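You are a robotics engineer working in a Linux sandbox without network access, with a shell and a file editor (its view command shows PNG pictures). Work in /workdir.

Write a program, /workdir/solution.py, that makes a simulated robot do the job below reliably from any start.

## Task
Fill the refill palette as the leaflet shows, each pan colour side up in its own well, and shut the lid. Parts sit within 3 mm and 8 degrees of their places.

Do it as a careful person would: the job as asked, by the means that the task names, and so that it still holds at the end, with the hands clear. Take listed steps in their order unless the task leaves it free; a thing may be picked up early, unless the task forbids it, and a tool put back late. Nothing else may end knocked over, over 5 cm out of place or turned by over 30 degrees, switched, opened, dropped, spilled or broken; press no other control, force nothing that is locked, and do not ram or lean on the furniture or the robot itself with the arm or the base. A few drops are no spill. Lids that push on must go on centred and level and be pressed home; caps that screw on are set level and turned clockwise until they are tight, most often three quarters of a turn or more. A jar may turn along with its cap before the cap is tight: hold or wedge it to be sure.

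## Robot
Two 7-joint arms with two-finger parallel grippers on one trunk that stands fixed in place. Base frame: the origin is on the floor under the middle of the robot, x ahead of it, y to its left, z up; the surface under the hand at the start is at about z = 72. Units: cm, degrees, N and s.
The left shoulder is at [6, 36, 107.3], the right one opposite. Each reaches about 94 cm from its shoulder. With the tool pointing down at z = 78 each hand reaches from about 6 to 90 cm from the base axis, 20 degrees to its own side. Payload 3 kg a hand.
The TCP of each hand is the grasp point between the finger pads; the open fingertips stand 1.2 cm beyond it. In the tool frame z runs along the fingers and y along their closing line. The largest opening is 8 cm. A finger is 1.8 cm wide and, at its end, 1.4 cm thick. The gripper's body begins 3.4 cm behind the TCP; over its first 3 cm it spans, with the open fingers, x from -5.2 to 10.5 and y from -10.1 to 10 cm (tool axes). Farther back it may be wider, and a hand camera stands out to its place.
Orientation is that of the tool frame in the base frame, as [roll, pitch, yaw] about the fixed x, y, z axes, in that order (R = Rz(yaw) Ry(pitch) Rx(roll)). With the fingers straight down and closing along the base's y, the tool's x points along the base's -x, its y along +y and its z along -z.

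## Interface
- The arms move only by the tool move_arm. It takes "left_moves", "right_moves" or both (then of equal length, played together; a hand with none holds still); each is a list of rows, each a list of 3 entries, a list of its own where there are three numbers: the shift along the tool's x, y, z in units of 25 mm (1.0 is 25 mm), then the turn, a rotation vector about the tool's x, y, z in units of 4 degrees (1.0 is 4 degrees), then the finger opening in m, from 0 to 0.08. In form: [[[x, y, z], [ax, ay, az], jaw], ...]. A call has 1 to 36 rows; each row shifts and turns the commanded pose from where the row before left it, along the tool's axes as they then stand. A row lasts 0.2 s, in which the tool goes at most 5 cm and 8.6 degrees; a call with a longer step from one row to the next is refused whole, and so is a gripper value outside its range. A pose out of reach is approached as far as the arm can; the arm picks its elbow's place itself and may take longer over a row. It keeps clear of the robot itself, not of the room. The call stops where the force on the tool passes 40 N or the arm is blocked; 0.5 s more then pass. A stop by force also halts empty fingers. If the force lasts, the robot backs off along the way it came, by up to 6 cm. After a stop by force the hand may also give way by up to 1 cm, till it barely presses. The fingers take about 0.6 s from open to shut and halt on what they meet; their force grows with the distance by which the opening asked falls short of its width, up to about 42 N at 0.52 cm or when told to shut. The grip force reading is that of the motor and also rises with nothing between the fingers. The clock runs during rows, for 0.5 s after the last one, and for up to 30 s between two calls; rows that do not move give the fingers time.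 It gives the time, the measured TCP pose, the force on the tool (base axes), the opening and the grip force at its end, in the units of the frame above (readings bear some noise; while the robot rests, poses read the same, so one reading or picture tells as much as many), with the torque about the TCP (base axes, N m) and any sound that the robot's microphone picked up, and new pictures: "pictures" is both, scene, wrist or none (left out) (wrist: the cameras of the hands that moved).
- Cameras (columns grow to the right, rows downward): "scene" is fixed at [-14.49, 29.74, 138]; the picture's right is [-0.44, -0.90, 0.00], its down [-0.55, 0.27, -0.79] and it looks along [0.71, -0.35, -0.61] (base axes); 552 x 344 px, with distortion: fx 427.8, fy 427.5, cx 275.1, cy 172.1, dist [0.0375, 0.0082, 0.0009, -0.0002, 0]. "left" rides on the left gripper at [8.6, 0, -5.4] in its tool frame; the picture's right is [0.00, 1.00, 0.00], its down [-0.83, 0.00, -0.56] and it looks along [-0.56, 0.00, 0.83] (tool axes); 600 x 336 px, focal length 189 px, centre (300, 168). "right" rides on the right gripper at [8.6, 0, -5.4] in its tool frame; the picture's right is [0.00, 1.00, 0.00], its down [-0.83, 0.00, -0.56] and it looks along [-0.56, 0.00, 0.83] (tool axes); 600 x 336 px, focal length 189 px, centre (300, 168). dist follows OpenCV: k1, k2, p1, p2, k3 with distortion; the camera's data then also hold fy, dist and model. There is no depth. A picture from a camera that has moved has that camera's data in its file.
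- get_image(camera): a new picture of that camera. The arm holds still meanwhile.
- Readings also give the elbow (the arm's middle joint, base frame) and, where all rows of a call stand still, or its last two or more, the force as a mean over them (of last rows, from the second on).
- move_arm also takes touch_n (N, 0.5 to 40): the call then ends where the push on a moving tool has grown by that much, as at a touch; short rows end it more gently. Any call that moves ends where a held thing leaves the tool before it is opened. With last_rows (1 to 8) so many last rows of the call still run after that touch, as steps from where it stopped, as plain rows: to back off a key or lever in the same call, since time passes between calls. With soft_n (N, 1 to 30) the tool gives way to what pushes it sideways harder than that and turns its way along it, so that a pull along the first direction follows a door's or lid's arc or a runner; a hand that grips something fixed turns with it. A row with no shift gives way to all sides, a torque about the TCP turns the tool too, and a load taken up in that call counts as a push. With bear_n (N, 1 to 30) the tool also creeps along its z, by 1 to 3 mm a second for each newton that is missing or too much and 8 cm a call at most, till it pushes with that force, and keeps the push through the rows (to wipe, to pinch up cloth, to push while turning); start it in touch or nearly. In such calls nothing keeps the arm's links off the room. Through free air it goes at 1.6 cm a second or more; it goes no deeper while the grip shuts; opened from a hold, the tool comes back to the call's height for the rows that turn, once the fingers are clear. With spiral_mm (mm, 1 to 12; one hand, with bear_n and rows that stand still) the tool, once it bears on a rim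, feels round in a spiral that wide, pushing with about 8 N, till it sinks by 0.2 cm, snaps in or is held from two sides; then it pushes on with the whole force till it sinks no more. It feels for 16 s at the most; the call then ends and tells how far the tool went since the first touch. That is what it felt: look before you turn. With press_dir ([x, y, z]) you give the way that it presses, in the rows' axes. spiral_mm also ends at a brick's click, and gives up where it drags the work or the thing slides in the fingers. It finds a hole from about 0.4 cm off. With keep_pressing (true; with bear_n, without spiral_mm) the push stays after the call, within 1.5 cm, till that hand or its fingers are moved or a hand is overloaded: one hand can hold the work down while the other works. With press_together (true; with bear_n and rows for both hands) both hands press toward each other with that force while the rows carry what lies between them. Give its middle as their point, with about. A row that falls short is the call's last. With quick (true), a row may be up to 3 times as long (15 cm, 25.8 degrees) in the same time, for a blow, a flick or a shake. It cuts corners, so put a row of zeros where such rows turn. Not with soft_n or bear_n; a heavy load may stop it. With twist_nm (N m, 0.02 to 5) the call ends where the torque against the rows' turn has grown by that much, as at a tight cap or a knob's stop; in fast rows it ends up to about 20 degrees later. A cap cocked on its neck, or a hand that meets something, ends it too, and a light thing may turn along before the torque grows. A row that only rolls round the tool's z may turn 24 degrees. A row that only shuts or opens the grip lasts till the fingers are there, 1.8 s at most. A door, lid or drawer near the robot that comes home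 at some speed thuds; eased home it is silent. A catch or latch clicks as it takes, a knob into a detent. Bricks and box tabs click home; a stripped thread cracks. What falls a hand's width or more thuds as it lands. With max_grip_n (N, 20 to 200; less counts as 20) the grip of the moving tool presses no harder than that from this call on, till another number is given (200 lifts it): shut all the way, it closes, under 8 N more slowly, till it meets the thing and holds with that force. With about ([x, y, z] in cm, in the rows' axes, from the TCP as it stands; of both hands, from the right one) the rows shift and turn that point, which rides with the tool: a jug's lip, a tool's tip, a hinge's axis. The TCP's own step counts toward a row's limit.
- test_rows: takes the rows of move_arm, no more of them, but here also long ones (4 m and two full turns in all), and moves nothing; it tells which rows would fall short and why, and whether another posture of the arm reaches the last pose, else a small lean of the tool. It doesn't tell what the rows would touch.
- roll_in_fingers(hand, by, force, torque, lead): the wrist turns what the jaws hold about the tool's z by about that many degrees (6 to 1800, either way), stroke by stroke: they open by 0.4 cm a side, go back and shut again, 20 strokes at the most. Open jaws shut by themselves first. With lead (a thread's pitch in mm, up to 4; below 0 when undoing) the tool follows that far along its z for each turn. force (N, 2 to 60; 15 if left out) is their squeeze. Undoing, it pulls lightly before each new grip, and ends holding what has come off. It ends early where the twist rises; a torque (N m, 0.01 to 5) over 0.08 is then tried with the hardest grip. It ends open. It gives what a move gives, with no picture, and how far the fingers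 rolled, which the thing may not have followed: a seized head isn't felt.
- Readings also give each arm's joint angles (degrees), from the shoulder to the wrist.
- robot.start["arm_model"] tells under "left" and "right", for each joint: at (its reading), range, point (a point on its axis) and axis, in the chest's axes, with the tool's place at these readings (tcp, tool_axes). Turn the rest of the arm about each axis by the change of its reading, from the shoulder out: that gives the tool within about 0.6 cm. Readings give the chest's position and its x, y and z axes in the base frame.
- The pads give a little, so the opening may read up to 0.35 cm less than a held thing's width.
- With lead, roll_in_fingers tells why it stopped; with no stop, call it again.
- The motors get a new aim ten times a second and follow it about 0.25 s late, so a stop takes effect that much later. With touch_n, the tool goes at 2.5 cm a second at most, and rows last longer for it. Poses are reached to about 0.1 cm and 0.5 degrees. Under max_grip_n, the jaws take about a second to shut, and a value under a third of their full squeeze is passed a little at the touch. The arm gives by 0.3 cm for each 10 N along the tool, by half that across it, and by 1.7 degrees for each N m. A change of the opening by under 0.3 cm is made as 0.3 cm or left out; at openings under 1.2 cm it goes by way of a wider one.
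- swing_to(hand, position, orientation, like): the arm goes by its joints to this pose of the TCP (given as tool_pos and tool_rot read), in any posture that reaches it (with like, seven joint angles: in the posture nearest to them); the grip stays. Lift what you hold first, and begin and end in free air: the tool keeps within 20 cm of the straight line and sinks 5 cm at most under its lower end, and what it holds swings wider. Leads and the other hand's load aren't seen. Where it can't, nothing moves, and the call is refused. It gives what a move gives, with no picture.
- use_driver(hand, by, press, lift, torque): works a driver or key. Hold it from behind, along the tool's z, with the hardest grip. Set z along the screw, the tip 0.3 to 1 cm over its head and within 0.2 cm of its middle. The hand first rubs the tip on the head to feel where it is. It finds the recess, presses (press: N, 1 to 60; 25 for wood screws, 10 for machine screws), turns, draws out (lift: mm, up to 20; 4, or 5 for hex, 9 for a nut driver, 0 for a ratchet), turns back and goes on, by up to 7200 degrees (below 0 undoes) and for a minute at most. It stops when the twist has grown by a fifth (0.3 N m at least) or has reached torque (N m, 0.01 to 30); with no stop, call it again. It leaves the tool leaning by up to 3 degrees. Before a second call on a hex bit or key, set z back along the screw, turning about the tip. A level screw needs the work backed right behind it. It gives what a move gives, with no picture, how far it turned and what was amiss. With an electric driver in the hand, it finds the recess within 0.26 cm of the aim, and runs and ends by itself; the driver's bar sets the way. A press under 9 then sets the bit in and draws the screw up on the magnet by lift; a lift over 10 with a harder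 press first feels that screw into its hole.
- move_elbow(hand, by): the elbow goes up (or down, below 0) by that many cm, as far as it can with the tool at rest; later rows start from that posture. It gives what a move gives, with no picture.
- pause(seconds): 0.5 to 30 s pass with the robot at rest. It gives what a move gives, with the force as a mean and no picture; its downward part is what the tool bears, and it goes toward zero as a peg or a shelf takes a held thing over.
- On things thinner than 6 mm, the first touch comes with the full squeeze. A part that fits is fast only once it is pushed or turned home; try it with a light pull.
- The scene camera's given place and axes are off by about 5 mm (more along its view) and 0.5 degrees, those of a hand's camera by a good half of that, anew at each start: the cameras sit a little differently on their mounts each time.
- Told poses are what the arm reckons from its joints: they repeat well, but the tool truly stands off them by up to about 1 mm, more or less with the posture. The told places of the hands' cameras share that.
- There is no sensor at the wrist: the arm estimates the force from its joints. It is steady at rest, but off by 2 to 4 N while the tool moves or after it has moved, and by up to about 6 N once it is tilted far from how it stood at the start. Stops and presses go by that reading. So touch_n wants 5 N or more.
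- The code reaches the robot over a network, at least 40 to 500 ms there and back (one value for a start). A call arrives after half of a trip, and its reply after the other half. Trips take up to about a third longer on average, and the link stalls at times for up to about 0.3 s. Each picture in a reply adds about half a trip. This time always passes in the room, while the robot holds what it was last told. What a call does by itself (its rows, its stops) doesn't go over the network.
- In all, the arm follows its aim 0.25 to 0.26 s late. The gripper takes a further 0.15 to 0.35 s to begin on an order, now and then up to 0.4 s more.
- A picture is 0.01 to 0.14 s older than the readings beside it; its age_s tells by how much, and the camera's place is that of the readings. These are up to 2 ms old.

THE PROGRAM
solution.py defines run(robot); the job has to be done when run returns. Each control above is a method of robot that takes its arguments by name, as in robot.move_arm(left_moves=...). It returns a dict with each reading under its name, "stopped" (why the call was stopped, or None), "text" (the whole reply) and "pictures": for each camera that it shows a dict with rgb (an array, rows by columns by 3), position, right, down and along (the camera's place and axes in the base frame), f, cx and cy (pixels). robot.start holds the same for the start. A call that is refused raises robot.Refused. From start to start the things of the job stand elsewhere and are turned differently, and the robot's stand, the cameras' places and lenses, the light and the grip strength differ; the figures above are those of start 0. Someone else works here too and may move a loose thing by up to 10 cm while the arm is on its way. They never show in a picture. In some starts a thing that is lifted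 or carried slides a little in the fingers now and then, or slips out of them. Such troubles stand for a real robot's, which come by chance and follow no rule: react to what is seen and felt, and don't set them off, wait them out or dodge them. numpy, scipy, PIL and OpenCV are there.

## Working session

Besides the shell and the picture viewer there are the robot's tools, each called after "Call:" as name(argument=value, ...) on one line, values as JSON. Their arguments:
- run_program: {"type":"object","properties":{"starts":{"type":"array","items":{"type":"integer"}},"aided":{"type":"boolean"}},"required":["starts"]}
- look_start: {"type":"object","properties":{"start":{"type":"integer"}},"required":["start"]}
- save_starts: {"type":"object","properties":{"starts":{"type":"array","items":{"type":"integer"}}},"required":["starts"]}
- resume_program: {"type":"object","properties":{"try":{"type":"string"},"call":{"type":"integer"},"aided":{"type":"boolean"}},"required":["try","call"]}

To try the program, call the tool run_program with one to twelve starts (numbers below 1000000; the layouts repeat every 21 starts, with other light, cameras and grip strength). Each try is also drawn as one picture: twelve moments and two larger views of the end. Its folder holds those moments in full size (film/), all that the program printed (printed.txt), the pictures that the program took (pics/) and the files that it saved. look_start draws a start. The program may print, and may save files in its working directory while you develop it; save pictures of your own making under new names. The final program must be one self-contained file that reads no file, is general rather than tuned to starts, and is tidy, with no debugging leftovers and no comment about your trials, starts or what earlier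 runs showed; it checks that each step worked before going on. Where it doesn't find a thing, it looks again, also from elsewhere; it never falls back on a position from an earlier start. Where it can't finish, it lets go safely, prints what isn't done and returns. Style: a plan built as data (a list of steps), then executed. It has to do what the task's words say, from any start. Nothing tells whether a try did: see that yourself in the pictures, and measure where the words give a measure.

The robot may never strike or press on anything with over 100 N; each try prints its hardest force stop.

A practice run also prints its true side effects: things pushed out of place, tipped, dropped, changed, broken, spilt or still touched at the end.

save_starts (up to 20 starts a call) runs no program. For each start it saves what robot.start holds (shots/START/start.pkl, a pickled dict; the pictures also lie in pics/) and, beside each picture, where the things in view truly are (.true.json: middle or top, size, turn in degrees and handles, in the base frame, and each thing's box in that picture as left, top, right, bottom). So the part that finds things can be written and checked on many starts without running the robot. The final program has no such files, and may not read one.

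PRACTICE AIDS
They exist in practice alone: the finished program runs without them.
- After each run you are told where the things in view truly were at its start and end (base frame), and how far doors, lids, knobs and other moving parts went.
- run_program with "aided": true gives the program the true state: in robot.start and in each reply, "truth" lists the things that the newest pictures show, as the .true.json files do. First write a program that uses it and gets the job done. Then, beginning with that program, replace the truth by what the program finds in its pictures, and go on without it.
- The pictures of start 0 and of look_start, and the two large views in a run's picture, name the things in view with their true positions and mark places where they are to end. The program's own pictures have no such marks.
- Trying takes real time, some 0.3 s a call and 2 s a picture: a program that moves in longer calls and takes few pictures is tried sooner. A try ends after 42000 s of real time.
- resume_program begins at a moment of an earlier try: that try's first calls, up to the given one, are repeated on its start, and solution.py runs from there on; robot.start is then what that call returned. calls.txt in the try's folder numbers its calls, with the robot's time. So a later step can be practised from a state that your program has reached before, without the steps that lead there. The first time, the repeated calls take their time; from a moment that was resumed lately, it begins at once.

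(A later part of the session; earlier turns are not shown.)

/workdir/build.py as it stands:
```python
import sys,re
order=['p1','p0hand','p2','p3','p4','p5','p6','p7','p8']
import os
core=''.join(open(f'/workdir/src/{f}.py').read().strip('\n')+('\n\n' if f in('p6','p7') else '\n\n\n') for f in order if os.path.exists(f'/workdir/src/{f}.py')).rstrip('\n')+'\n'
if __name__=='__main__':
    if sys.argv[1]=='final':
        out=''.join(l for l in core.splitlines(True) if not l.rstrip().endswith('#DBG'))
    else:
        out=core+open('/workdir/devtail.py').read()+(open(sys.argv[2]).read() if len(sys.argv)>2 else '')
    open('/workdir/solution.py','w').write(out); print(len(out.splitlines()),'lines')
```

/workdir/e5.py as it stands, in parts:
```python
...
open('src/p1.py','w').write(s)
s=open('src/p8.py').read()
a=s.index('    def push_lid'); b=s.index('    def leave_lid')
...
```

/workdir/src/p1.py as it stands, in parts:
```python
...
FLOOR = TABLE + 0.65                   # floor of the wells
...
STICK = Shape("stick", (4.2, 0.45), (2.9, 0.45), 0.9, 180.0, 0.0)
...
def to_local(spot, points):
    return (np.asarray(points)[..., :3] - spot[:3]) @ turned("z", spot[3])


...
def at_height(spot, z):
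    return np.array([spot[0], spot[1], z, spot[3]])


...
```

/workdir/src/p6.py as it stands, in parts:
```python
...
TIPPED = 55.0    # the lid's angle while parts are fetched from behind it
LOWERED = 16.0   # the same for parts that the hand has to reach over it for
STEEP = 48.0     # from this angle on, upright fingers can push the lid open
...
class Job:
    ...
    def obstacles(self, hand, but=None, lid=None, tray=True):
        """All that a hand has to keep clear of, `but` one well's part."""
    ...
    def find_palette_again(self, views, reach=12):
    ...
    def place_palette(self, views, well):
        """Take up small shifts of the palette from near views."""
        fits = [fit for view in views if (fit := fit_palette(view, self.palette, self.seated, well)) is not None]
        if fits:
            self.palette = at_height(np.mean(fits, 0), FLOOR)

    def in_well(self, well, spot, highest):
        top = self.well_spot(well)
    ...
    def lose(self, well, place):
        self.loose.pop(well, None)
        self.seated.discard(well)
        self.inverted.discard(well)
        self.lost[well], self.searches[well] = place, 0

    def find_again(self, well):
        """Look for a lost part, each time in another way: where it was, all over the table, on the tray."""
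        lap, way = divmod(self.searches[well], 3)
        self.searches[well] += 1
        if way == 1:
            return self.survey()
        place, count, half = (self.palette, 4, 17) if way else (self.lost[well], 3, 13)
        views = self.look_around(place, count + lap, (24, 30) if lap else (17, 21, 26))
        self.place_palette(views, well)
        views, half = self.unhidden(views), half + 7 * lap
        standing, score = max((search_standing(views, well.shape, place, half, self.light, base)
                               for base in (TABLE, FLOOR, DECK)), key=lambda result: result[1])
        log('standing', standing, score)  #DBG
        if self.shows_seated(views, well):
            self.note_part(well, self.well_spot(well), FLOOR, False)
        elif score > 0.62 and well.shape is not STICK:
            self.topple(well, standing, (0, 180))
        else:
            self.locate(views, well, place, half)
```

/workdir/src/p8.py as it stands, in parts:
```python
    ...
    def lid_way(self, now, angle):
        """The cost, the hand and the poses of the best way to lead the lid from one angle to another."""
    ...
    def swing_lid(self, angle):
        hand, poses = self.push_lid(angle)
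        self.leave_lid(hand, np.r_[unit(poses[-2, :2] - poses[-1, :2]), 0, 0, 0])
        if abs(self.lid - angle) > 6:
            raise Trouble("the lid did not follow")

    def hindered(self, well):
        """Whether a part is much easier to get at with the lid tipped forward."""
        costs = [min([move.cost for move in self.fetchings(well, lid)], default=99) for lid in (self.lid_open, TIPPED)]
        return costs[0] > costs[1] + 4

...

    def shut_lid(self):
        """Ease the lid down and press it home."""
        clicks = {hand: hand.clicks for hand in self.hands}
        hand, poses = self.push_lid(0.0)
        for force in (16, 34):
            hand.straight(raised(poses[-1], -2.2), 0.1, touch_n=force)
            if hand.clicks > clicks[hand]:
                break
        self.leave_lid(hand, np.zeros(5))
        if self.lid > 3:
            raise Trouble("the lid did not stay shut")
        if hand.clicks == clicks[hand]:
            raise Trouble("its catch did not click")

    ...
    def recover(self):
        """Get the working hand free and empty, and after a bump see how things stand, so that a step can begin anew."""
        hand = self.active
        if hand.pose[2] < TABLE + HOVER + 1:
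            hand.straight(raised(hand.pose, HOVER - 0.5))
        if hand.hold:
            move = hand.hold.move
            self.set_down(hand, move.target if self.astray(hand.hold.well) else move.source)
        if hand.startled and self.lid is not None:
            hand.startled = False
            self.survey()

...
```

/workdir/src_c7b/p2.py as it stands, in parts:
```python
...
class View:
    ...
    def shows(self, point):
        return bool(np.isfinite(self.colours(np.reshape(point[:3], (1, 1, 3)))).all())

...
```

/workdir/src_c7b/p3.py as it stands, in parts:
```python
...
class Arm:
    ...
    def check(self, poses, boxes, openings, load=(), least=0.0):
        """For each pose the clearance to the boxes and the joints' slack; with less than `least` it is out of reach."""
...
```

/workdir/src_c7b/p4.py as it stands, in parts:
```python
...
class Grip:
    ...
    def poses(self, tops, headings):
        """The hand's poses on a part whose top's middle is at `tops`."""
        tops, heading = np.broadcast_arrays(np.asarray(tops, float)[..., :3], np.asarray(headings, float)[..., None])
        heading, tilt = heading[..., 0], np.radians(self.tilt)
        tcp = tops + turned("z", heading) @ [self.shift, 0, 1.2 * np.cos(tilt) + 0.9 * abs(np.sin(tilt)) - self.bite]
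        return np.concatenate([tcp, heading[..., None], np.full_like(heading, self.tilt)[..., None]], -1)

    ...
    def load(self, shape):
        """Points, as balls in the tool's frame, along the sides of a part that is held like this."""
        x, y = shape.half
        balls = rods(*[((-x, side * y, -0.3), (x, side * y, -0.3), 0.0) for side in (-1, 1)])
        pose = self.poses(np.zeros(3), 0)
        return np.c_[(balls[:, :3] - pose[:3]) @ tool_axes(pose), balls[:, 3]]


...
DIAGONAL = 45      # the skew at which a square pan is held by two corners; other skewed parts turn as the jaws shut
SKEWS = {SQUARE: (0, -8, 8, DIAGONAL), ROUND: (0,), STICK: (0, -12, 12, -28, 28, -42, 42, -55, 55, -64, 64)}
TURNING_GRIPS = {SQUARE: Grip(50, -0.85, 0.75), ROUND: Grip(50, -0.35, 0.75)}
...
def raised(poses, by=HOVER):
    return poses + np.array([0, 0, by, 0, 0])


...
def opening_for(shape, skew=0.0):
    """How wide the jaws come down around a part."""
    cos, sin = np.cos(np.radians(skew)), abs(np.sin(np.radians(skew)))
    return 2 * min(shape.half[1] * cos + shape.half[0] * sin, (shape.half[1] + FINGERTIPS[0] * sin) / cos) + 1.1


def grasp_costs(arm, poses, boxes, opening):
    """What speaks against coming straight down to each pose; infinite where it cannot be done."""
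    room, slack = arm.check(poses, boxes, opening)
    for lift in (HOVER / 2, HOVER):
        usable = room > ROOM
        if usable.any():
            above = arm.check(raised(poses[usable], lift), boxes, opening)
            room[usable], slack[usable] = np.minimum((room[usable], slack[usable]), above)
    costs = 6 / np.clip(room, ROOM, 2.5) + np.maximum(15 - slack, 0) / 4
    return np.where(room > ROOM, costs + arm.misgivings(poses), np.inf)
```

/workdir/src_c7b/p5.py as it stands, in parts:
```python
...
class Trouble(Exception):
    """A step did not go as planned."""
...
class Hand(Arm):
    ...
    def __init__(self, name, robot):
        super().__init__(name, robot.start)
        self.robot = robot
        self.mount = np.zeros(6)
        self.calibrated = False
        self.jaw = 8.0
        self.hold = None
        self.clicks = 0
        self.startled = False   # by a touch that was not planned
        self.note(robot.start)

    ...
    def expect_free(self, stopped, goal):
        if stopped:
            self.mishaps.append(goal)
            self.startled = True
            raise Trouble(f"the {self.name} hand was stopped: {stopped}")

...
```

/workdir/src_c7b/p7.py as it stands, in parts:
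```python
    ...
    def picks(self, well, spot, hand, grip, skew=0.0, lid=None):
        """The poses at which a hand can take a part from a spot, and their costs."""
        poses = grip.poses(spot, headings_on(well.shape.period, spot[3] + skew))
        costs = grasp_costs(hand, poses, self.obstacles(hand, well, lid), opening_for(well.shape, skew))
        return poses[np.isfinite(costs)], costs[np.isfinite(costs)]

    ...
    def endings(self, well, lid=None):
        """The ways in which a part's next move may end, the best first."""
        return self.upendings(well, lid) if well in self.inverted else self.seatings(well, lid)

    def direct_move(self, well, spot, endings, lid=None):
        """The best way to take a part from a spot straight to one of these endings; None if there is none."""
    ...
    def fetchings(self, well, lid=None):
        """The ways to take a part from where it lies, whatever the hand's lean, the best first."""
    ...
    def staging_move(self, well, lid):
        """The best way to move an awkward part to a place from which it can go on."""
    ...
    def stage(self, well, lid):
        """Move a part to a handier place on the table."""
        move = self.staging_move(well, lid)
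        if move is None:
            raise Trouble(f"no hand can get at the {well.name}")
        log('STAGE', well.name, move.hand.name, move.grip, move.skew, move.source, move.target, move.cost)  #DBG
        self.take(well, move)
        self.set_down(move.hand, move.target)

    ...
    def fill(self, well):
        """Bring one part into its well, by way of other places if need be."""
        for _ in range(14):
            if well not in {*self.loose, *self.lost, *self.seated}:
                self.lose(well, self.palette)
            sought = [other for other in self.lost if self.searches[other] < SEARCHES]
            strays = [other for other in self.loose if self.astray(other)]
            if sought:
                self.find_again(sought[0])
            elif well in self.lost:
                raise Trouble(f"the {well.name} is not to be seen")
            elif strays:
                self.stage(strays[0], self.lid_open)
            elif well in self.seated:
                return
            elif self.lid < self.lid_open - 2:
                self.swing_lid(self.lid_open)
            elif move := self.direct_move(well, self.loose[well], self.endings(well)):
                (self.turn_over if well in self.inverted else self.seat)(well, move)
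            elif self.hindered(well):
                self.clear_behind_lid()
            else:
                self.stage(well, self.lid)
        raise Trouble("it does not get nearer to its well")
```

```bash
cd /workdir && cat src/p2.py
```

```text
# ---------------------------------------------------------------------- vision


class View:
    """A picture of a hand camera; `mount` is that camera's error on its bracket."""

    def __init__(self, picture, opening, mount):
        self.rgb = np.asarray(picture["rgb"], np.float32)
        self.focal = picture["f"]
        self.centre = np.array([picture["cx"], picture["cy"]]) - 0.5
        left, _, right = np.linalg.svd(np.array([picture[k] for k in ("right", "down", "along")]).T)
        self.told = np.array(picture["position"], float), left @ right
        self.remount(mount)
        self.shown = self.beside_fingers(opening)

    def remount(self, mount):
        position, axes = self.told
        self.position = position + axes @ mount[:3]
        self.axes = axes @ Rotation.from_rotvec(mount[3:], degrees=True).as_matrix()

    def beside_fingers(self, opening):
        """The pixels that the gripper does not cover."""
        shown = np.ones(self.rgb.shape[:2], np.uint8)
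        for side in (-1, 1):
            for block in FINGER_BLOCKS:
                corners = np.array([[x, side * (opening / 2 + y), z] for x, y, z in block])
                local = (corners - CAMERA) @ CAMERA_AXES
                pixels = local[:, :2] / local[:, 2:] * self.focal + self.centre
                cv2.fillConvexPoly(shown, cv2.convexHull(pixels.round().astype(np.int32)), 0)
        shown[int(0.92 * len(shown)):] = 0
        return shown

    def project(self, points):
        local = (points - self.position) @ self.axes
        return local[..., :2] / np.maximum(local[..., 2:], 1e-3) * self.focal + self.centre

    def ray(self, pixels):
        local = np.concatenate([(pixels - self.centre) / self.focal, np.ones_like(pixels[..., :1])], -1)
        return unit(local @ self.axes.T)

    def colours(self, points):
        """The colours at a grid of points; NaN where the picture does not show them."""
        pixels = np.clip(self.project(points), -9, 9999).astype(np.float32)
        found = cv2.remap(self.rgb, pixels, None, cv2.INTER_CUBIC, borderMode=cv2.BORDER_REPLICATE)
        found[cv2.remap(self.shown, pixels, None, cv2.INTER_NEAREST) == 0] = np.nan
        return found

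    def shows(self, point):
        return bool(np.isfinite(self.colours(np.reshape(point[:3], (1, 1, 3)))).all())

    def without(self, boxes):
        """The same view, less all that lies on or behind these boxes."""
        view = copy.copy(self)
        rays = self.ray(np.dstack(np.indices(self.shown.shape, float)[::-1]))
        for box in boxes:
            start, along = (self.position - box.middle) @ box.axes, rays @ box.axes + 1e-9
            first, second = ((side * (box.half + 0.25) - start) / along for side in (-1, 1))
            enter, leave = np.minimum(first, second).max(-1), np.maximum(first, second).min(-1)
            view.shown = view.shown & (leave < np.maximum(enter, 0))
        return view


def grid(half, step):
    """A grid of (x, y) about the origin; x runs along the columns and y along the rows."""
    xs, ys = (np.arange(-round(h / step), round(h / step) + 1) * step for h in half)
    return np.stack(np.meshgrid(xs, ys), -1)


def median(values, axis=0):
    """The median of what is not NaN."""
    ordered = np.sort(values, axis)
    count = np.isfinite(values).sum(axis, keepdims=True)
    low, high = (np.take_along_axis(ordered, k // 2, axis) for k in (np.maximum(count - 1, 0), count))
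    return ((low + high) / 2).squeeze(axis)


def mosaic(views, points):
    return median(np.array([view.colours(points) for view in views]))


def logs(colours):
    return np.log(np.maximum(colours, 0) + 15.0)


def chroma(colours):
    red, green, blue = np.moveaxis(logs(colours), -1, 0)
    return np.stack([red - green, (red + green) / 2 - blue], -1)


def peaks(score, spacing, least):
    """Rows and columns of the local maxima, the best first."""
    rows, columns = np.nonzero((score >= ndimage.maximum_filter(score, spacing)) & (score > least))
    order = np.argsort(-score[rows, columns])
    return list(zip(rows[order], columns[order]))


def step_edge(strips):
    """How much the colour changes along each strip."""
    return np.linalg.norm(ndimage.gaussian_filter1d(logs(strips), 2.0, axis=1, order=1), axis=-1) * 10


def bright_edge(strips):
    """How much each strip brightens outward."""
    return ndimage.gaussian_filter1d(np.sqrt(np.abs(strips.mean(-1))), 2.0, axis=1, order=1) * 2


def face_edge(strips, face):
    """How fast each strip departs from the colour `face`, where it first does so."""
    unlike = np.linalg.norm(strips - face, axis=-1) / (face.mean() + 60)
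    reached = ndimage.maximum_filter1d(np.nan_to_num(unlike), 15, axis=1, origin=7) + 0 * unlike
    inside = 1 / (1 + (np.roll(unlike, 12, axis=1) / 0.4) ** 4)
    return ndimage.gaussian_filter1d(reached, 2.0, axis=1, order=1) * 10 * inside


def face_colour(view, shape, spot):
    return median(view.colours(to_world(spot, [0.4 * outline(shape.face)[0]]))[0])


def fit_outline(view, spot, half, circular, response, reach=0.5, swing=6.0):
    """Move an outline from `spot` onto the picture's edges, in the spot's plane.

    Returns the new spot, the share of each side that lies on an edge, and by
    how much the outline had to grow.
    """
    points, normals = outline(half, circular)
    lever = np.radians(points[:, 0] * normals[:, 1] - points[:, 1] * normals[:, 0])
    effect = np.c_[normals, lever, np.ones(len(points))]
    index = np.arange(len(points))
    spot, step = np.array(spot, float), 0.02
    for span, turn in ((reach, swing), (0.1, 0.0)):
        offsets = np.arange(-span - 0.5, span + 0.5, step)
        strips = points[:, None] + normals[:, None] * offsets[:, None]
        strength = np.maximum(np.nan_to_num(response(view.colours(to_world(spot, strips)))), 0)
        shifts = np.linspace(-span, span, 2 * int(span / 0.08) + 1)
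        turns = np.linspace(-turn, turn, 2 * int(turn * half[0] / 5) + 1)
        trials = np.stack(np.meshgrid(shifts, shifts, turns, [0.0]), -1).reshape(-1, 4)
        where = np.clip(np.round((trials @ effect.T - offsets[0]) / step), 8, len(offsets) - 9).astype(int)
        support = ndimage.uniform_filter1d(strength / (strength + 0.4), 3, axis=1)[index, where]
        window = where[support.sum(1).argmax()][:, None] + np.arange(-6, 7)
        top = window[index, strength[index[:, None], window].argmax(1)]
        before, peak, after = (strength[index, top + k] for k in (-1, 0, 1))
        edge = (peak > 0.08) & (peak >= before) & (peak >= after)
        found = offsets[top] + step * (after - before) / (2 * np.maximum(2 * peak - before - after, 1e-6))
        trust = edge * peak / (peak + 0.2)
        weight = trust
        for _ in range(5):
            change = np.linalg.solve((effect.T * weight) @ effect + np.diag([0.01, 0.01, 1e-5, 0.05]),
                                     effect.T @ (weight * found))
            miss = found - effect @ change
            weight = trust / (1 + (miss / 0.03) ** 2)
        spot = np.array([*to_world(spot, change[:2]), spot[3] + change[2]])
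    return spot, (edge & (np.abs(miss) < 0.07)).reshape(4, -1).mean(1), change[3]


def spot_palette(views, middle, half, yaws, filled):
    """The palette's rough spot within `half` of `middle`, and how well its pattern of colours fits there."""
    step, border = 0.25, 52
    field = grid(np.add(half, border * step), step) + middle[:2]
    picture = chroma(mosaic(views, np.dstack([field, np.full(field.shape[:2], FLOOR + len(filled) / len(WELLS))])))
    picture = np.where(np.isnan(picture), chroma(TRAY_COLOUR), picture).astype(np.float32)
    picture = cv2.GaussianBlur(picture, (0, 0), 1.5)
    local = grid((border * step,) * 2, step)
    pattern = np.zeros(local.shape, np.float32)
    for well in CHIPPED:
        size = well.shape.half[0] if well in filled else well.shape.chip
        pattern[np.abs(local - well.place).max(-1) < size] = chroma(np.array(well.colour)) - chroma(TRAY_COLOUR)
    pattern = cv2.GaussianBlur(pattern, (0, 0), 1.5)
    tray = (np.abs(local) < TRAY - 0.7).all(-1).astype(np.float32)
    inner = np.s_[border:-border, border:-border]
    best = None, -np.inf
    for yaw in yaws:
        turn = cv2.getRotationMatrix2D((border, border), -float(yaw), 1)
        mask, wanted = (cv2.warpAffine(image, turn, tray.shape) for image in (tray / tray.sum(), pattern))
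        wanted -= (wanted * mask[..., None]).sum((0, 1))
        match = sum(cv2.filter2D(picture[..., k], -1, wanted[..., k] * mask) for k in (0, 1))
        spread = cv2.filter2D((picture ** 2).sum(-1), -1, mask) - (cv2.filter2D(picture, -1, mask) ** 2).sum(-1)
        score = (match / np.sqrt((np.abs(spread) + 1e-3) * ((wanted ** 2).sum(-1) * mask).sum()))[inner]
        at = np.unravel_index(score.argmax(), score.shape)
        if score[at] > best[1]:
            best = np.array([*field[inner][at], FLOOR, yaw]), float(score[at])
    return best


def sight_chips(view, palette, wells, reach):
    """(well, pixel) for the middle of each of these wells' chips that shows clearly."""
    sightings = []
    for well in wells:
        guess = spot_in(palette, well.place, FLOOR)
        if not well.shape.chip or not view.shows(guess):
            continue
        spot, shares, growth = fit_outline(view, guess, (well.shape.chip,) * 2, False, step_edge, reach, 0.0)
        if shares.min() > 0.6 and abs(growth) < 0.08:
            sightings.append((well, view.project(spot[:3])))
    return sightings


def calibrate(views, palette, mount, filled):
    """The palette's spot and the camera's mount that best explain the chips in these views."""
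    empty = [well for well in CHIPPED if well not in filled]
    guesses = [spot_palette([view], palette, (1.5, 1.5), palette[3] + np.arange(-3, 4), filled)[0] for view in views]
    for reach in (0.4, 0.2):
        seen = [(view, sight_chips(view, guess, empty, reach)) for view, guess in zip(views, guesses)]
        seen = [(view, np.array([w.place for w, _ in chips]), np.array([p for _, p in chips]))
                for view, chips in seen if len(chips) >= 4]
        if len(seen) < 2:
            return None

        def misses(guess):
            spot, sags = np.array([guess[0], guess[1], FLOOR, guess[2]]), guess[9:].reshape(-1, 3)
            for view in views:
                view.remount(guess[3:9])
            return np.concatenate([(view.project(to_world(spot, places) + sag) - pixels).ravel() / 0.15
                                   for (view, places, pixels), sag in zip(seen, sags)]
                                  + [guess[3:9] / 0.3, guess[9:] / 0.03])

        fit = least_squares(misses, np.r_[palette[[0, 1, 3]], mount, np.zeros(3 * len(seen))], loss="soft_l1")
        error = np.median(np.abs(misses(fit.x)))
        palette, mount = np.array([fit.x[0], fit.x[1], FLOOR, fit.x[2]]), fit.x[3:9]
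        guesses = [palette] * len(views)
        log('cal', [len(s[1]) for s in seen], error, palette, mount, np.abs(fit.x[9:]).max())  #DBG
    return (palette, mount) if error < 2 else None


def tray_light(views, palette):
    """The light's colour, as the camera renders it on the tray."""
    places = [[(x, y) for x in (-8.2, -4.1, 0, 4.1, 8.2) for y in (3.2, -0.7)]]
    light = median(mosaic(views, to_world(at_height(palette, DECK), places))[0]) / TRAY_COLOUR
    return light / light.mean()


@dataclass(eq=False)
class Find:
    """Something that looks like a part."""
    shape: Shape
    spot: np.ndarray
    score: float
    colour: np.ndarray    # as it would look in the tray's light
    shine: float          # how much that differs from view to view

    def mismatch(self, colour):
        colour = np.asarray(colour, float)
        hue = np.linalg.norm(chroma(self.colour) - chroma(colour))
        return float(np.hypot(hue, 0.7 * (logs(self.colour) - logs(colour)).mean()))

    def is_tin(self):
        """Whether it is a pan's underside, which has no colour and shines differently from each side."""
        return self.shine > 0.28 and self.mismatch(TIN_COLOUR * np.clip(self.colour.mean() / 150, 0.7, 2.0)) < 0.2

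    def passes_for(self, well):
        """Whether it shows a colour, and no other well's colour suits it clearly better."""
        least = min(self.mismatch(other.colour) for other in WELLS if other.shape is self.shape)
        return self.mismatch(well.colour) < min(least + 0.1, 0.6) and (self.shape is STICK or not self.is_tin())


def shine(views, shape, spot):
    faces = np.array([face_colour(view, shape, spot) for view in views if view.shows(spot)]).reshape(-1, 3)
    hues = chroma(faces[faces.max(1) < 240])
    return float(np.hypot(np.ptp(logs(faces).mean(1)), 4 * np.linalg.norm(np.ptp(hues, 0)))) if len(hues) else 0.0


def search_parts(views, middle, half, light, base=TABLE, shapes=(SQUARE, ROUND, STICK)):
    """Everything with a part's outline and a plain face that lies on the height `base`."""
    step, border = 0.15, 24
    field = grid(np.add(half, border * step), step) + middle[:2]
    picture = mosaic(views, np.dstack([field, np.full(field.shape[:2], base + 0.95)])) / light
    tones = logs(picture).astype(np.float32)
    dx, dy = (np.nan_to_num(ndimage.gaussian_filter(tones, (0.7, 0.7, 0), order=order))
              for order in ((0, 1, 0), (1, 0, 0)))
    slopes = [np.linalg.norm(dx * np.cos(a) + dy * np.sin(a), axis=-1) for a in np.arange(12) * np.pi / 12]
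    slopes = [(slope / (slope + 0.08)).astype(np.float32) for slope in slopes]
    edges = [cv2.dilate(slopes[k] - 0.6 * slopes[k - 6], np.ones((2, 2))) for k in range(12)]
    busy = np.where(np.isnan(tones[..., 0]), 1, np.maximum(slopes[0], slopes[6]))
    rows, columns = np.array(busy.shape) - 2 * border

    def shifted(image, point):
        column, row = np.round(point / step).astype(int) + border
        return image[row:row + rows, column:column + columns]

    finds = []
    for shape in shapes:
        rim = np.add(shape.face, 0.07 * (shape is not STICK))
        points, normals = (part[1::3] for part in outline(rim, shape is ROUND))
        inside = np.unique(points * [0.5, 0.0 if shape is STICK else 0.5], axis=0)
        yaws = np.arange(0, shape.period or 1, 5 if shape is STICK else 10)
        scores = []
        for yaw in yaws:
            turn = turned("z", yaw)[:2, :2].T
            bins = np.round((np.degrees(np.arctan2(normals[:, 1], normals[:, 0])) + yaw) / 15).astype(int) % 12
            sides = np.array([shifted(edges[k], point) for k, point in zip(bins, points @ turn)])
            sides = sides.reshape(4, -1, rows, columns).mean(1)
            plain = np.mean([shifted(busy, point) for point in inside @ turn], 0)
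            scores.append(0.5 * sides.mean(0) + 0.5 * sides.min(0) - (0.2 if shape is STICK else 0.5) * plain)
        best = np.max(scores, 0)
        for row, column in peaks(best, 15, 0.1)[:60]:
            yaw = yaws[np.argmax([score[row, column] for score in scores])]
            spot = np.array([*field[row + border, column + border], base + shape.height, yaw])
            around = outline(np.add(shape.half, 1.1), shape is not STICK)[0]
            face, table = (median(mosaic(views, to_world(spot, part[None]))[0]) / light for part in (inside, around))
            if base == TABLE and not chroma(table)[0] > 0.08:
                continue
            shade = table.mean() / TRAY_COLOUR.mean() / (TABLE_SHADE if base == TABLE else 1.0)
            if shape is STICK:
                tips = mosaic(views, to_world(spot, [[(x, 0, -0.2) for x in (-3.6, 3.6)]]))[0] / light
                if not (tips.mean(1) > max(0.9 * table.mean(), 1.5 * face.mean())).all():
                    continue
                face = face * shade * np.mean(STICK_COLOUR) / face.mean()
            if np.isfinite(shade * face.sum()):
                finds.append(Find(shape, spot, float(best[row, column]), face / shade, shine(views, shape, spot)))
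    return finds


def search_standing(views, shape, middle, half, light, base):
    """The clearest strip of bare tin that could be the top of a pan on its edge: its spot, and its score."""
    step = 0.15
    field = grid((half, half), step) + middle[:2]
    colours = np.array([view.colours(np.dstack([field, np.full(field.shape[:2], base + 2 * shape.half[0] - 0.1)]))
                        for view in views]) / light
    red, yellow = np.moveaxis(np.abs(chroma(colours)), -1, 0)
    tin = np.clip((0.085 - red) / 0.05, 0, 1) * (yellow < 0.2) * (colours.mean(-1) > 60)
    hidden = ndimage.maximum_filter(np.isnan(tin), (1, 15, 15))
    best = None, 0.0
    for yaw in range(0, 180, 10):
        across, along = np.moveaxis(np.abs(grid((1.65, 1.65), step) @ turned("z", yaw)[:2, :2]), -1, 0)
        strip, flanks = (along < 1.0) & (across < 0.35), (along < 1.0) & (np.abs(across - 0.95) < 0.25)
        scores = [cv2.filter2D(image, -1, strip / strip.sum() - flanks / flanks.sum()) for image in np.nan_to_num(tin)]
        score = np.where(hidden, 1, scores).min(0) * ((~hidden).sum(0) > 2)
        at = np.unravel_index(score.argmax(), score.shape)
        if score[at] > best[1]:
            best = np.array([*field[at], base + 2 * shape.half[0], yaw]), float(score[at])
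    return best


def find_lid(views, palette, light):
    """The lid's angle, from the green of its frame; None where the frame does not show."""
    along = np.linspace(0, 1, 24)[:, None]
    x, y = TRAY[0] - 0.2, 0.2 - LID_LENGTH
    bars = np.vstack([np.add(a, along * np.subtract(b, a)) for a, b in (
        ((-x, y), (x, y)), ((-x, y / 3), (-x, y)), ((x, y / 3), (x, y)))])
    frame = np.vstack([np.c_[bars, np.full(len(bars), depth)] for depth in (0.15, 0.45, 0.75)])
    angles = np.arange(-4, 135, 0.5)
    hinge, axes = lid_frame(palette, angles)
    colours = np.concatenate([view.colours(hinge + frame @ axes.transpose(0, 2, 1)) for view in views], 1)
    green = np.clip(0.2 - chroma(colours / light)[..., 0] / 0.2, 0, 1)
    score = np.nansum(green, 1) / (np.isfinite(green).sum(1) + 20)
    log('lid', score.max(), np.median(score), angles[score.argmax()])  #DBG
    if score.max() < 0.15 + 2 * np.median(score):
        return None
    weight = np.maximum(score - 0.8 * score.max(), 0) * (np.abs(angles - angles[score.argmax()]) < 6)
    return float(angles @ weight / weight.sum())


def find_leaflet(views, light, palette):
    """The spot of the leaflet's foot, where pale paper rises from the ruddy table; None without one."""
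    edge = LEAFLET_WIDTH / 2
    rim = np.array([(x, 0, 0, -1) for x in np.linspace(1 - edge, edge - 1, 16)]
                   + [(side * edge, y, side, 0) for side in (-1, 1) for y in (2, 5, 8, 11, 14)])

    def contrast(feet, gap):
        tones = []
        for side in (-1, 1):
            local = np.c_[rim[:, :2] + side * gap * rim[:, 2:], np.zeros(len(rim))]
            points = feet[:, None, :3] + local @ leaflet_axes(feet[:, 3]).transpose(0, 2, 1)
            tones.append(np.array([np.clip(chroma(view.colours(points) / light)[..., 0], 0.09, 0.17)
                                   for view in views]))
        step = np.nan_to_num(median((tones[1] - tones[0]) / 0.08))
        return np.where(rim[:, 2] == 0, 1.0, 0.7) @ step.T / len(rim)

    def printed(foot):
        """How well the views agree on what is printed on the sheet."""
        sheet = foot[:3] + (grid((edge - 2, 8), 0.4) + (0, 10)) @ leaflet_axes(foot[3]).T[:2]
        inks = [chroma(view.colours(sheet)).reshape(-1, 2) for view in views]
        inks = np.array([np.nan_to_num(ink - median(ink)).ravel() for ink in inks])
        agreement = inks @ inks.T
        return (agreement.sum() - agreement.trace()) / (agreement.trace() + 50)

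    trials = np.array([(*(palette[:2] + shift), TABLE, np.degrees(np.arctan2(shift[1], shift[0])) - 90 + turn)
                       for shift in grid((54, 54), 3.0).reshape(-1, 2) if 12 < np.hypot(*shift) < 54
                       for turn in range(-60, 61, 10)])
    feet = []
    for foot in trials[np.argsort(-contrast(trials, 2.5))[:400]]:
        if len(feet) < 14 and all(apart(foot, other) > 8 for other in feet):
            feet.append(foot)
    feet = np.array(feet)
    nudges = np.array([(x, y, 0, 2 * t) for x in (-1, 0, 1) for y in (-1, 0, 1) for t in (-1, 0, 1)])
    for size in np.repeat([2.0, 1.0, 0.5, 0.25], 3):
        trials = feet[:, None] + nudges * size
        scores = contrast(trials.reshape(-1, 4), size).reshape(len(feet), -1)
        feet = trials[np.arange(len(feet)), scores.argmax(1)]
    scores = contrast(feet, 0.8) * np.clip([printed(foot) for foot in feet], 0, 1)
    return feet[scores.argmax()] if scores.max() > 0.15 else None


def find_clutter(views, light, known):
    """Boxes around strongly coloured things that stand on the table, other than the `known` boxes."""
    step = 0.5
    field = grid((45, 55), step) + (65, 5)
    table = median(chroma(mosaic(views, np.dstack([field, np.full(field.shape[:2], TABLE)])) / light).reshape(-1, 2))
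    boxes, solid = [], np.ones(field.shape[:2], bool)
    for z in TABLE + np.arange(1.2, 17, 1.5):
        points = np.dstack([field, np.full(field.shape[:2], z)])
        hues = np.array([chroma(view.colours(points) / light) - table for view in views])
        shown = np.isfinite(hues[..., 0])
        odd = shown & ndimage.maximum_filter((hues > 0.2).any(-1), (1, 3, 3))
        borne = ndimage.binary_dilation(solid, iterations=3)
        solid = borne & (odd.sum(0) >= np.maximum(3, 0.85 * shown.sum(0)))
        for box in known:
            solid &= box.distance(points * [1, 1, 0] + [0, 0, TABLE]) > 1.0
        labels, count = ndimage.label(solid)
        for label in range(1, count + 1):
            cells = field[labels == label].astype(np.float32)
            if len(cells) >= 3:
                (x, y), size, yaw = cv2.minAreaRect(cells)
                boxes.append(Box(np.array([x, y, z]), turned("z", yaw), np.r_[np.array(size) / 2 + 0.2, 1.3]))
    return boxes


def assign_parts(finds, wells, known):
    """For each well the find that is its part, where there is a likely one; `known` spots decide close calls."""
    kept = []
    for find in sorted(finds, key=lambda find: -find.score):
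        plausible = min(find.mismatch(well.colour) for well in WELLS if well.shape is find.shape) < 0.6
        if plausible and all(apart(find.spot, other.spot) > 1.9 for other in kept):
            kept.append(find)
    cost = np.full((len(wells), len(kept) + len(wells)), 0.18)
    for i, well in enumerate(wells):
        for j, find in enumerate(kept):
            familiar = well in known and apart(known[well], find.spot) < 1.5
            cost[i, j] = find.mismatch(well.colour) - find.score - 0.15 * familiar if find.shape is well.shape else 9
    return {wells[i]: kept[j] for i, j in zip(*linear_sum_assignment(cost)) if j < len(kept)}


def fit_part(view, shape, spot, reach=0.4, swing=8.0, inverted=False):
    """A level part's exact spot, starting from a rough one; None if its outline is not there."""
    response = bright_edge if shape is STICK else partial(face_edge, face=face_colour(view, shape, spot))
    found, shares, growth = fit_outline(view, spot, shape.half if inverted else shape.face, shape is ROUND,
                                        response, reach, swing if shape.period else 0.0)
    if shape is STICK:   # the dark end that faces the camera makes the handle seem longer that way
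        along, _, above = to_local(found, view.position)
        found[:3] = to_world(found, (-0.12 * np.clip(along / above, -1, 1), 0))
    log('fit', shape.name, found, to_local(spot, found)[:2], found[3] - spot[3], shares, growth)  #DBG
    return found if shares.mean() > 0.6 and (shares[:2] + shares[2:]).min() > 0.9 and abs(growth) < 0.12 else None


def fit_askew(views, shape, spot, inverted=False):
    """The spot of a part that may lie at any height and aslant, the height of its highest edge, and the fit."""
    dice = np.random.default_rng(0)
    points, normals = (part[1::2] for part in outline(shape.half if inverted else shape.face, shape is ROUND))
    gaps = np.repeat([-0.25, -0.06, 0.06, 0.25], len(points))[:, None]
    points, normals = np.tile(points, (4, 1)), np.tile(normals, (4, 1))
    weights = np.tile(-np.sign(gaps[:, 0]), (len(views), 1))
    if shape is STICK:   # a flank that faces the camera is as dark as the top
        weights *= [((to_local(spot, view.position)[:2] - points) * normals).sum(1) < 0.5 for view in views]
    faces = [face_colour(view, shape, spot) for view in views]
    slant = 4.0 if shape is STICK else 10.0
    pose, spread = np.r_[spot, 0, 0, 0], np.array([0.3, 0.3, 0.4, 6.0, slant, 10.0 * (shape is not STICK), 0.04])
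    for _ in range(18):
        trials = pose + spread * dice.normal(size=(400, 7))
        axes = turned("z", trials[:, 3]) @ turned("y", trials[:, 4]) @ turned("x", trials[:, 5])
        rings = points + (gaps + np.clip(trials[:, 6, None, None], -0.15, 0.1)) * normals
        places = trials[:, None, :3] + rings @ axes.transpose(0, 2, 1)[:, :2]
        unlike = np.array([np.linalg.norm(view.colours(places) - face, axis=-1) / (0.15 * face.mean() + 10)
                           for view, face in zip(views, faces)])
        shown = np.einsum("vtp,vp->t", np.isfinite(unlike), np.abs(weights)).max() + 10
        scores = np.einsum("vtp,vp->t", np.nan_to_num(2 / (1 + unlike ** 2) - 1), weights) / shown
        best = np.argsort(-scores)[:40]
        pose, spread = trials[best].mean(0), 1.15 * trials[best].std(0)
    log('askew', inverted, pose, scores[best].mean())  #DBG
    return pose[:4], pose[2] + shape.half[0] * np.sin(np.radians(np.hypot(*pose[4:6]))), scores[best].mean()


def fit_palette(view, palette, filled, focus):
    """The palette's spot as this view shows it, truest near the well `focus`; None if it is not there."""
    marks = {well: np.r_[well.place, well.shape.height * (well in filled)] for well in CHIPPED}
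    expected = [well for well in CHIPPED if view.shows(to_world(palette, marks[well]))]
    seen = sight_chips(view, palette, [well for well in expected if well not in filled], 0.5)
    pans = [(well, fit_part(view, well.shape, np.r_[to_world(palette, marks[well]), palette[3]], 0.5, 0.0))
            for well in expected if well in filled]
    seen += [(well, view.project(spot[:3])) for well, spot in pans if spot is not None]
    if len(seen) < max(0.4 * len(expected), 2):
        return None
    places, pixels = np.array([marks[well] for well, _ in seen]), np.array([pixel for _, pixel in seen])
    doubts = 0.1 + 0.02 * np.linalg.norm(places[:, :2] - focus.place, axis=1) + 0.6 * places[:, 2]

    def misses(spot):
        return np.r_[((view.project(to_world(spot, places)) - pixels) / doubts[:, None]).ravel(),
                     (spot - at_height(palette, FLOOR)) / (1.0, 1.0, 0.04, 1.0)]

    fit = least_squares(misses, palette, loss="soft_l1")
    log('palette', fit.x, fit.x - palette, len(seen), len(expected), focus in [w for w, _ in seen], np.abs(fit.fun[:-4]).mean())  #DBG
    return fit.x if np.median(np.abs(fit.fun[:-4])) < 3 else None
```

```bash
cd /workdir && cp -r src src_c8a && python - <<'EOF'
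import re
def sub(f,a,b):
    s=open('src/'+f).read(); assert s.count(a)==1,(f,a,s.count(a)); open('src/'+f,'w').write(s.replace(a,b))
s=open('src/p8.py').read()
i=s.index('    def hindered'); j=s.index('    def shut_lid')
s=s[:i]+'''    def handiest_lid(self, well):
        """The lid's angle at which a part is best fetched; the lid is not moved for a small gain."""
        costs = {self.lid_open: 0, TIPPED: 4, LOWERED: 8 if np.isfinite(self.lid_way(LOWERED, TIPPED)[0]) else np.inf}
        for lid in costs:
            costs[lid] += min([move.cost for move in self.fetchings(well, lid)], default=99)
        return min(costs, key=costs.get)

    def clear_behind_lid(self, due):
        """Tip the lid forward and fetch out the part that is due, and others that the lid keeps the hands from."""
        lids = {well: self.handiest_lid(well) for well, spot in self.loose.items() if well is due
                or to_local(self.palette, spot)[1] > 0 and not self.direct_move(well, spot, self.endings(well))}
        for lid in (TIPPED, LOWERED):
            wells = [well for well in lids if lids[well] == lid]
            if wells:
                self.swing_lid(lid)
            for well in wells:
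                if well is due or self.staging_move(well, self.lid_open):
                    self.stage(well, self.lid_open)

'''+s[j:]
open('src/p8.py','w').write(s)
sub('p7.py','''                self.swing_lid(self.lid_open)
''','''                self.swing_lid(TIPPED if self.lid < STEEP else self.lid_open)
''')
sub('p7.py','''            elif self.hindered(well):
                self.clear_behind_lid()
''','''            elif self.handiest_lid(well) < self.lid_open:
                self.clear_behind_lid(well)
''')
sub('p7.py','''        costs = grasp_costs(hand, poses, self.obstacles(hand, well, lid), opening_for(well.shape, skew))
        return''','''        load = grip.load(STICK) if well.shape is STICK and skew else ()    # it swings round as the jaws shut
        costs = grasp_costs(hand, poses, self.obstacles(hand, well, lid), opening_for(well.shape, skew), load)
        return''')
sub('p4.py','def grasp_costs(arm, poses, boxes, opening):','def grasp_costs(arm, poses, boxes, opening, load=()):')
sub('p4.py','room, slack = arm.check(poses, boxes, opening)','room, slack = arm.check(poses, boxes, opening, load)')
sub('p4.py','above = arm.check(raised(poses[usable], lift), boxes, opening)','above = arm.check(raised(poses[usable], lift), boxes, opening, load)')
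sub('p4.py',', -55, 55, -64, 64)}',', -55, 55)}')
sub('p7.py','''        if move is None:
            raise Trouble(f"no hand can get at the {well.name}")
''','''        if move is None:
            self.lose(well, self.loose[well])
            self.active.in_doubt = True
            raise Trouble(f"no hand can get at the {well.name}")
''')
sub('p5.py','self.startled = False   # by a touch that was not planned','self.in_doubt = False   # whether things seem to stand otherwise than they were seen')
sub('p5.py','self.startled = True','self.in_doubt = True')
sub('p8.py','''        if hand.startled and self.lid is not None:
            hand.startled = False''','''        if hand.in_doubt and self.lid is not None:
            hand.in_doubt = False''')
sub('p8.py','and after a bump see how things stand','and if in doubt see how things stand')
sub('p6.py','''        """Take up small shifts of the palette from near views."""''','''        """Take up small shifts of the palette from near views. Returns whether it showed about where it was."""''')
sub('p6.py','''            self.palette = at_height(np.mean(fits, 0), FLOOR)
''','''            self.palette = at_height(np.mean(fits, 0), FLOOR)
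        return bool(fits)
''')
sub('p6.py','''        self.place_palette(views, well)
        views, half''','''        if not self.place_palette(views, well) and all(view.shows(self.palette) for view in views):
            self.find_palette_again(views, 4)
            self.place_palette(views, well)
        views, half''')
EOF
grep -n startled src/* *.py | head; cat mkworlds.py; python build.py dev
```

```text
e1.py:20:        self.startled = False   # by a touch that was not planned
e1.py:32:            self.startled = True
e1.py:82:        if hand.startled and self.lid is not None:
e1.py:83:            hand.startled = False
sol_keep.py:1101:        self.startled = False   # by a touch that was not planned
sol_keep.py:1152:            self.startled = True
sol_keep.py:1945:        if hand.startled and self.lid is not None:
sol_keep.py:1946:            hand.startled = False
solution.py:1101:        self.startled = False   # by a touch that was not planned
solution.py:1152:            self.startled = True
from dev0 import *
W={}
for k in range(20):
    fs=sorted(f for f in glob.glob(f'runs/0*_start{k}/states.pkl') if f.split('/')[1]>='013' and '015' not in f)
    if fs:
        S=pickle.load(open(fs[-1],'rb')); W[k]=next(s for c,(aim,s) in sorted(S.items()) if aim.startswith('set the')); W[k]['run']=fs[-1].split('/')[1]
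    else:
        S=survey(k); vs=views_of(S,[t for t in S if re.match(r's\d',t)])
        class R: start=pickle.load(open('runs/018_start2/rec.pkl','rb'))[0]
        job=Job(R); p,fit=spot_palette(vs,WORK_MIDDLE,WORK_HALF-12,range(0,360,3),set()); job.palette=spot_palette(vs,p,(1,1),p[3]+np.arange(-2,2.1,.5),set())[0]
        job.take_stock(vs); W[k]=state(job); W[k]['run']='018_start2'
    w=W[k]; print(k,len(w['loose']),w['palette'].round(0),round(w['lid']),None if w['leaflet'] is None else w['leaflet'].round(0),[x.name for x in WELLS if x.name not in w['loose']],flush=True)
pickle.dump(W,open('v/worlds4.pkl','wb'))
2067 lines
```

```bash
cd /workdir && export OMP_NUM_THREADS=1 && python mkworlds.py && (python sim.py 8 14 12 > v/sim_a.txt 2>&1 & python sim.py 13 15 16 19 > v/sim_b.txt 2>&1; wait; cat v/sim_a.txt v/sim_b.txt)
```

```text
0 18 [ 53.  -4.  73. 106.] 112 [  46.  -26.   72. -175.] []
1 18 [ 54.   1.  73. 177.] 112 [  51.  -26.   72. -170.] []
2 18 [ 50.  -8.  73. 180.] 112 [  44.  -31.   72. -169.] []
3 18 [ 56.   4.  73. 249.] 112 [  58.  -30.   72. -184.] []
4 18 [ 47. -13.  73. 274.] 112 [  58.  -33.   72. -186.] []
5 18 [ 56.  -8.  73. 190.] 112 [  53.  -31.   72. -183.] []
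6 18 [ 51. -11.  73.  33.] 112 [  45.  -27.   72. -176.] []
7 18 [ 58.  14.  73. 320.] 112 [  84.   -4.   72. -131.] []
8 18 [ 58.  -6.  73. 179.] 112 [  50.  -32.   72. -185.] []
9 18 [ 52.   2.  73. 176.] 112 [  54.  -27.   72. -192.] []
10 18 [ 53. -11.  73.  80.] 112 [  60.  -29.   72. -186.] []
11 18 [ 51.   1.  73. 180.] 112 [  48.  -23.   72. -187.] []
12 18 [ 50.  -3.  73. 190.] 112 [  46.  -22.   72. -180.] []
13 18 [ 52.  -7.  73. 182.] 112 [  60.  -28.   72. -175.] []
14 18 [ 63.   6.  73. 230.] 112 [  91.   -2.   72. -151.] []
15 18 [ 47.  -2.  73. 190.] 111 [  55.  -25.   72. -175.] []
16 18 [ 47.  -2.  73. 178.] 112 [  48.  -25.   72. -184.] []
17 18 [ 49.  -0.  73. 186.] 112 [  53.  -27.   72. -174.] []
18 18 [ 53.  -9.  73. 177.] 112 [  49.  -25.   72. -168.] []
19 18 [57. -1. 73. 77.] 112 [  59.  -32.   72. -191.] []
8 [whit r t35 k-8] llll [pink r t-10] l L55 [brow r t-10] [gree r t0] [blue r t-10] L16 [seco r t0] L55 L111 lr [tealr t42] lrl [grey l t35 k45] lllrllll L0 100s
14 L55 [whit l t10] [oran r t0] L16 [pink l t28 k8] [blue r t20] [grey l t20] L55 L112 llllllllllllllllll L0 82s
12 ll [oran l t-18] ll L55 [pink r t20] [purp r t20 k8] L111 ll [gree l t35 k45] llllllrrrrrl L0 44s
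13 l L55 [yelll t10] [blue r t0] [blac r t0] [bron l t0] L111 ll [red  r t0] ll [brow r t20] lllllllrrllll L0 62s
15 ll L55 [oran l t10] [pink r t10 k8] [blue r t-18] [purp r t20 k45] [blac r t10] L110 l [red  r t0] llllrllllrrrlll L0 90s
16 lllll [brow r t-10] lrllll [blac l t-18] lrr L55 [high r t10] [peac l t10] L111 llll L0 65s
19 l [yelll t28] lrrrlrrlrrl [firs r t-18]^20 rl L55 [high l t-10] L111 llll L0 44s
```

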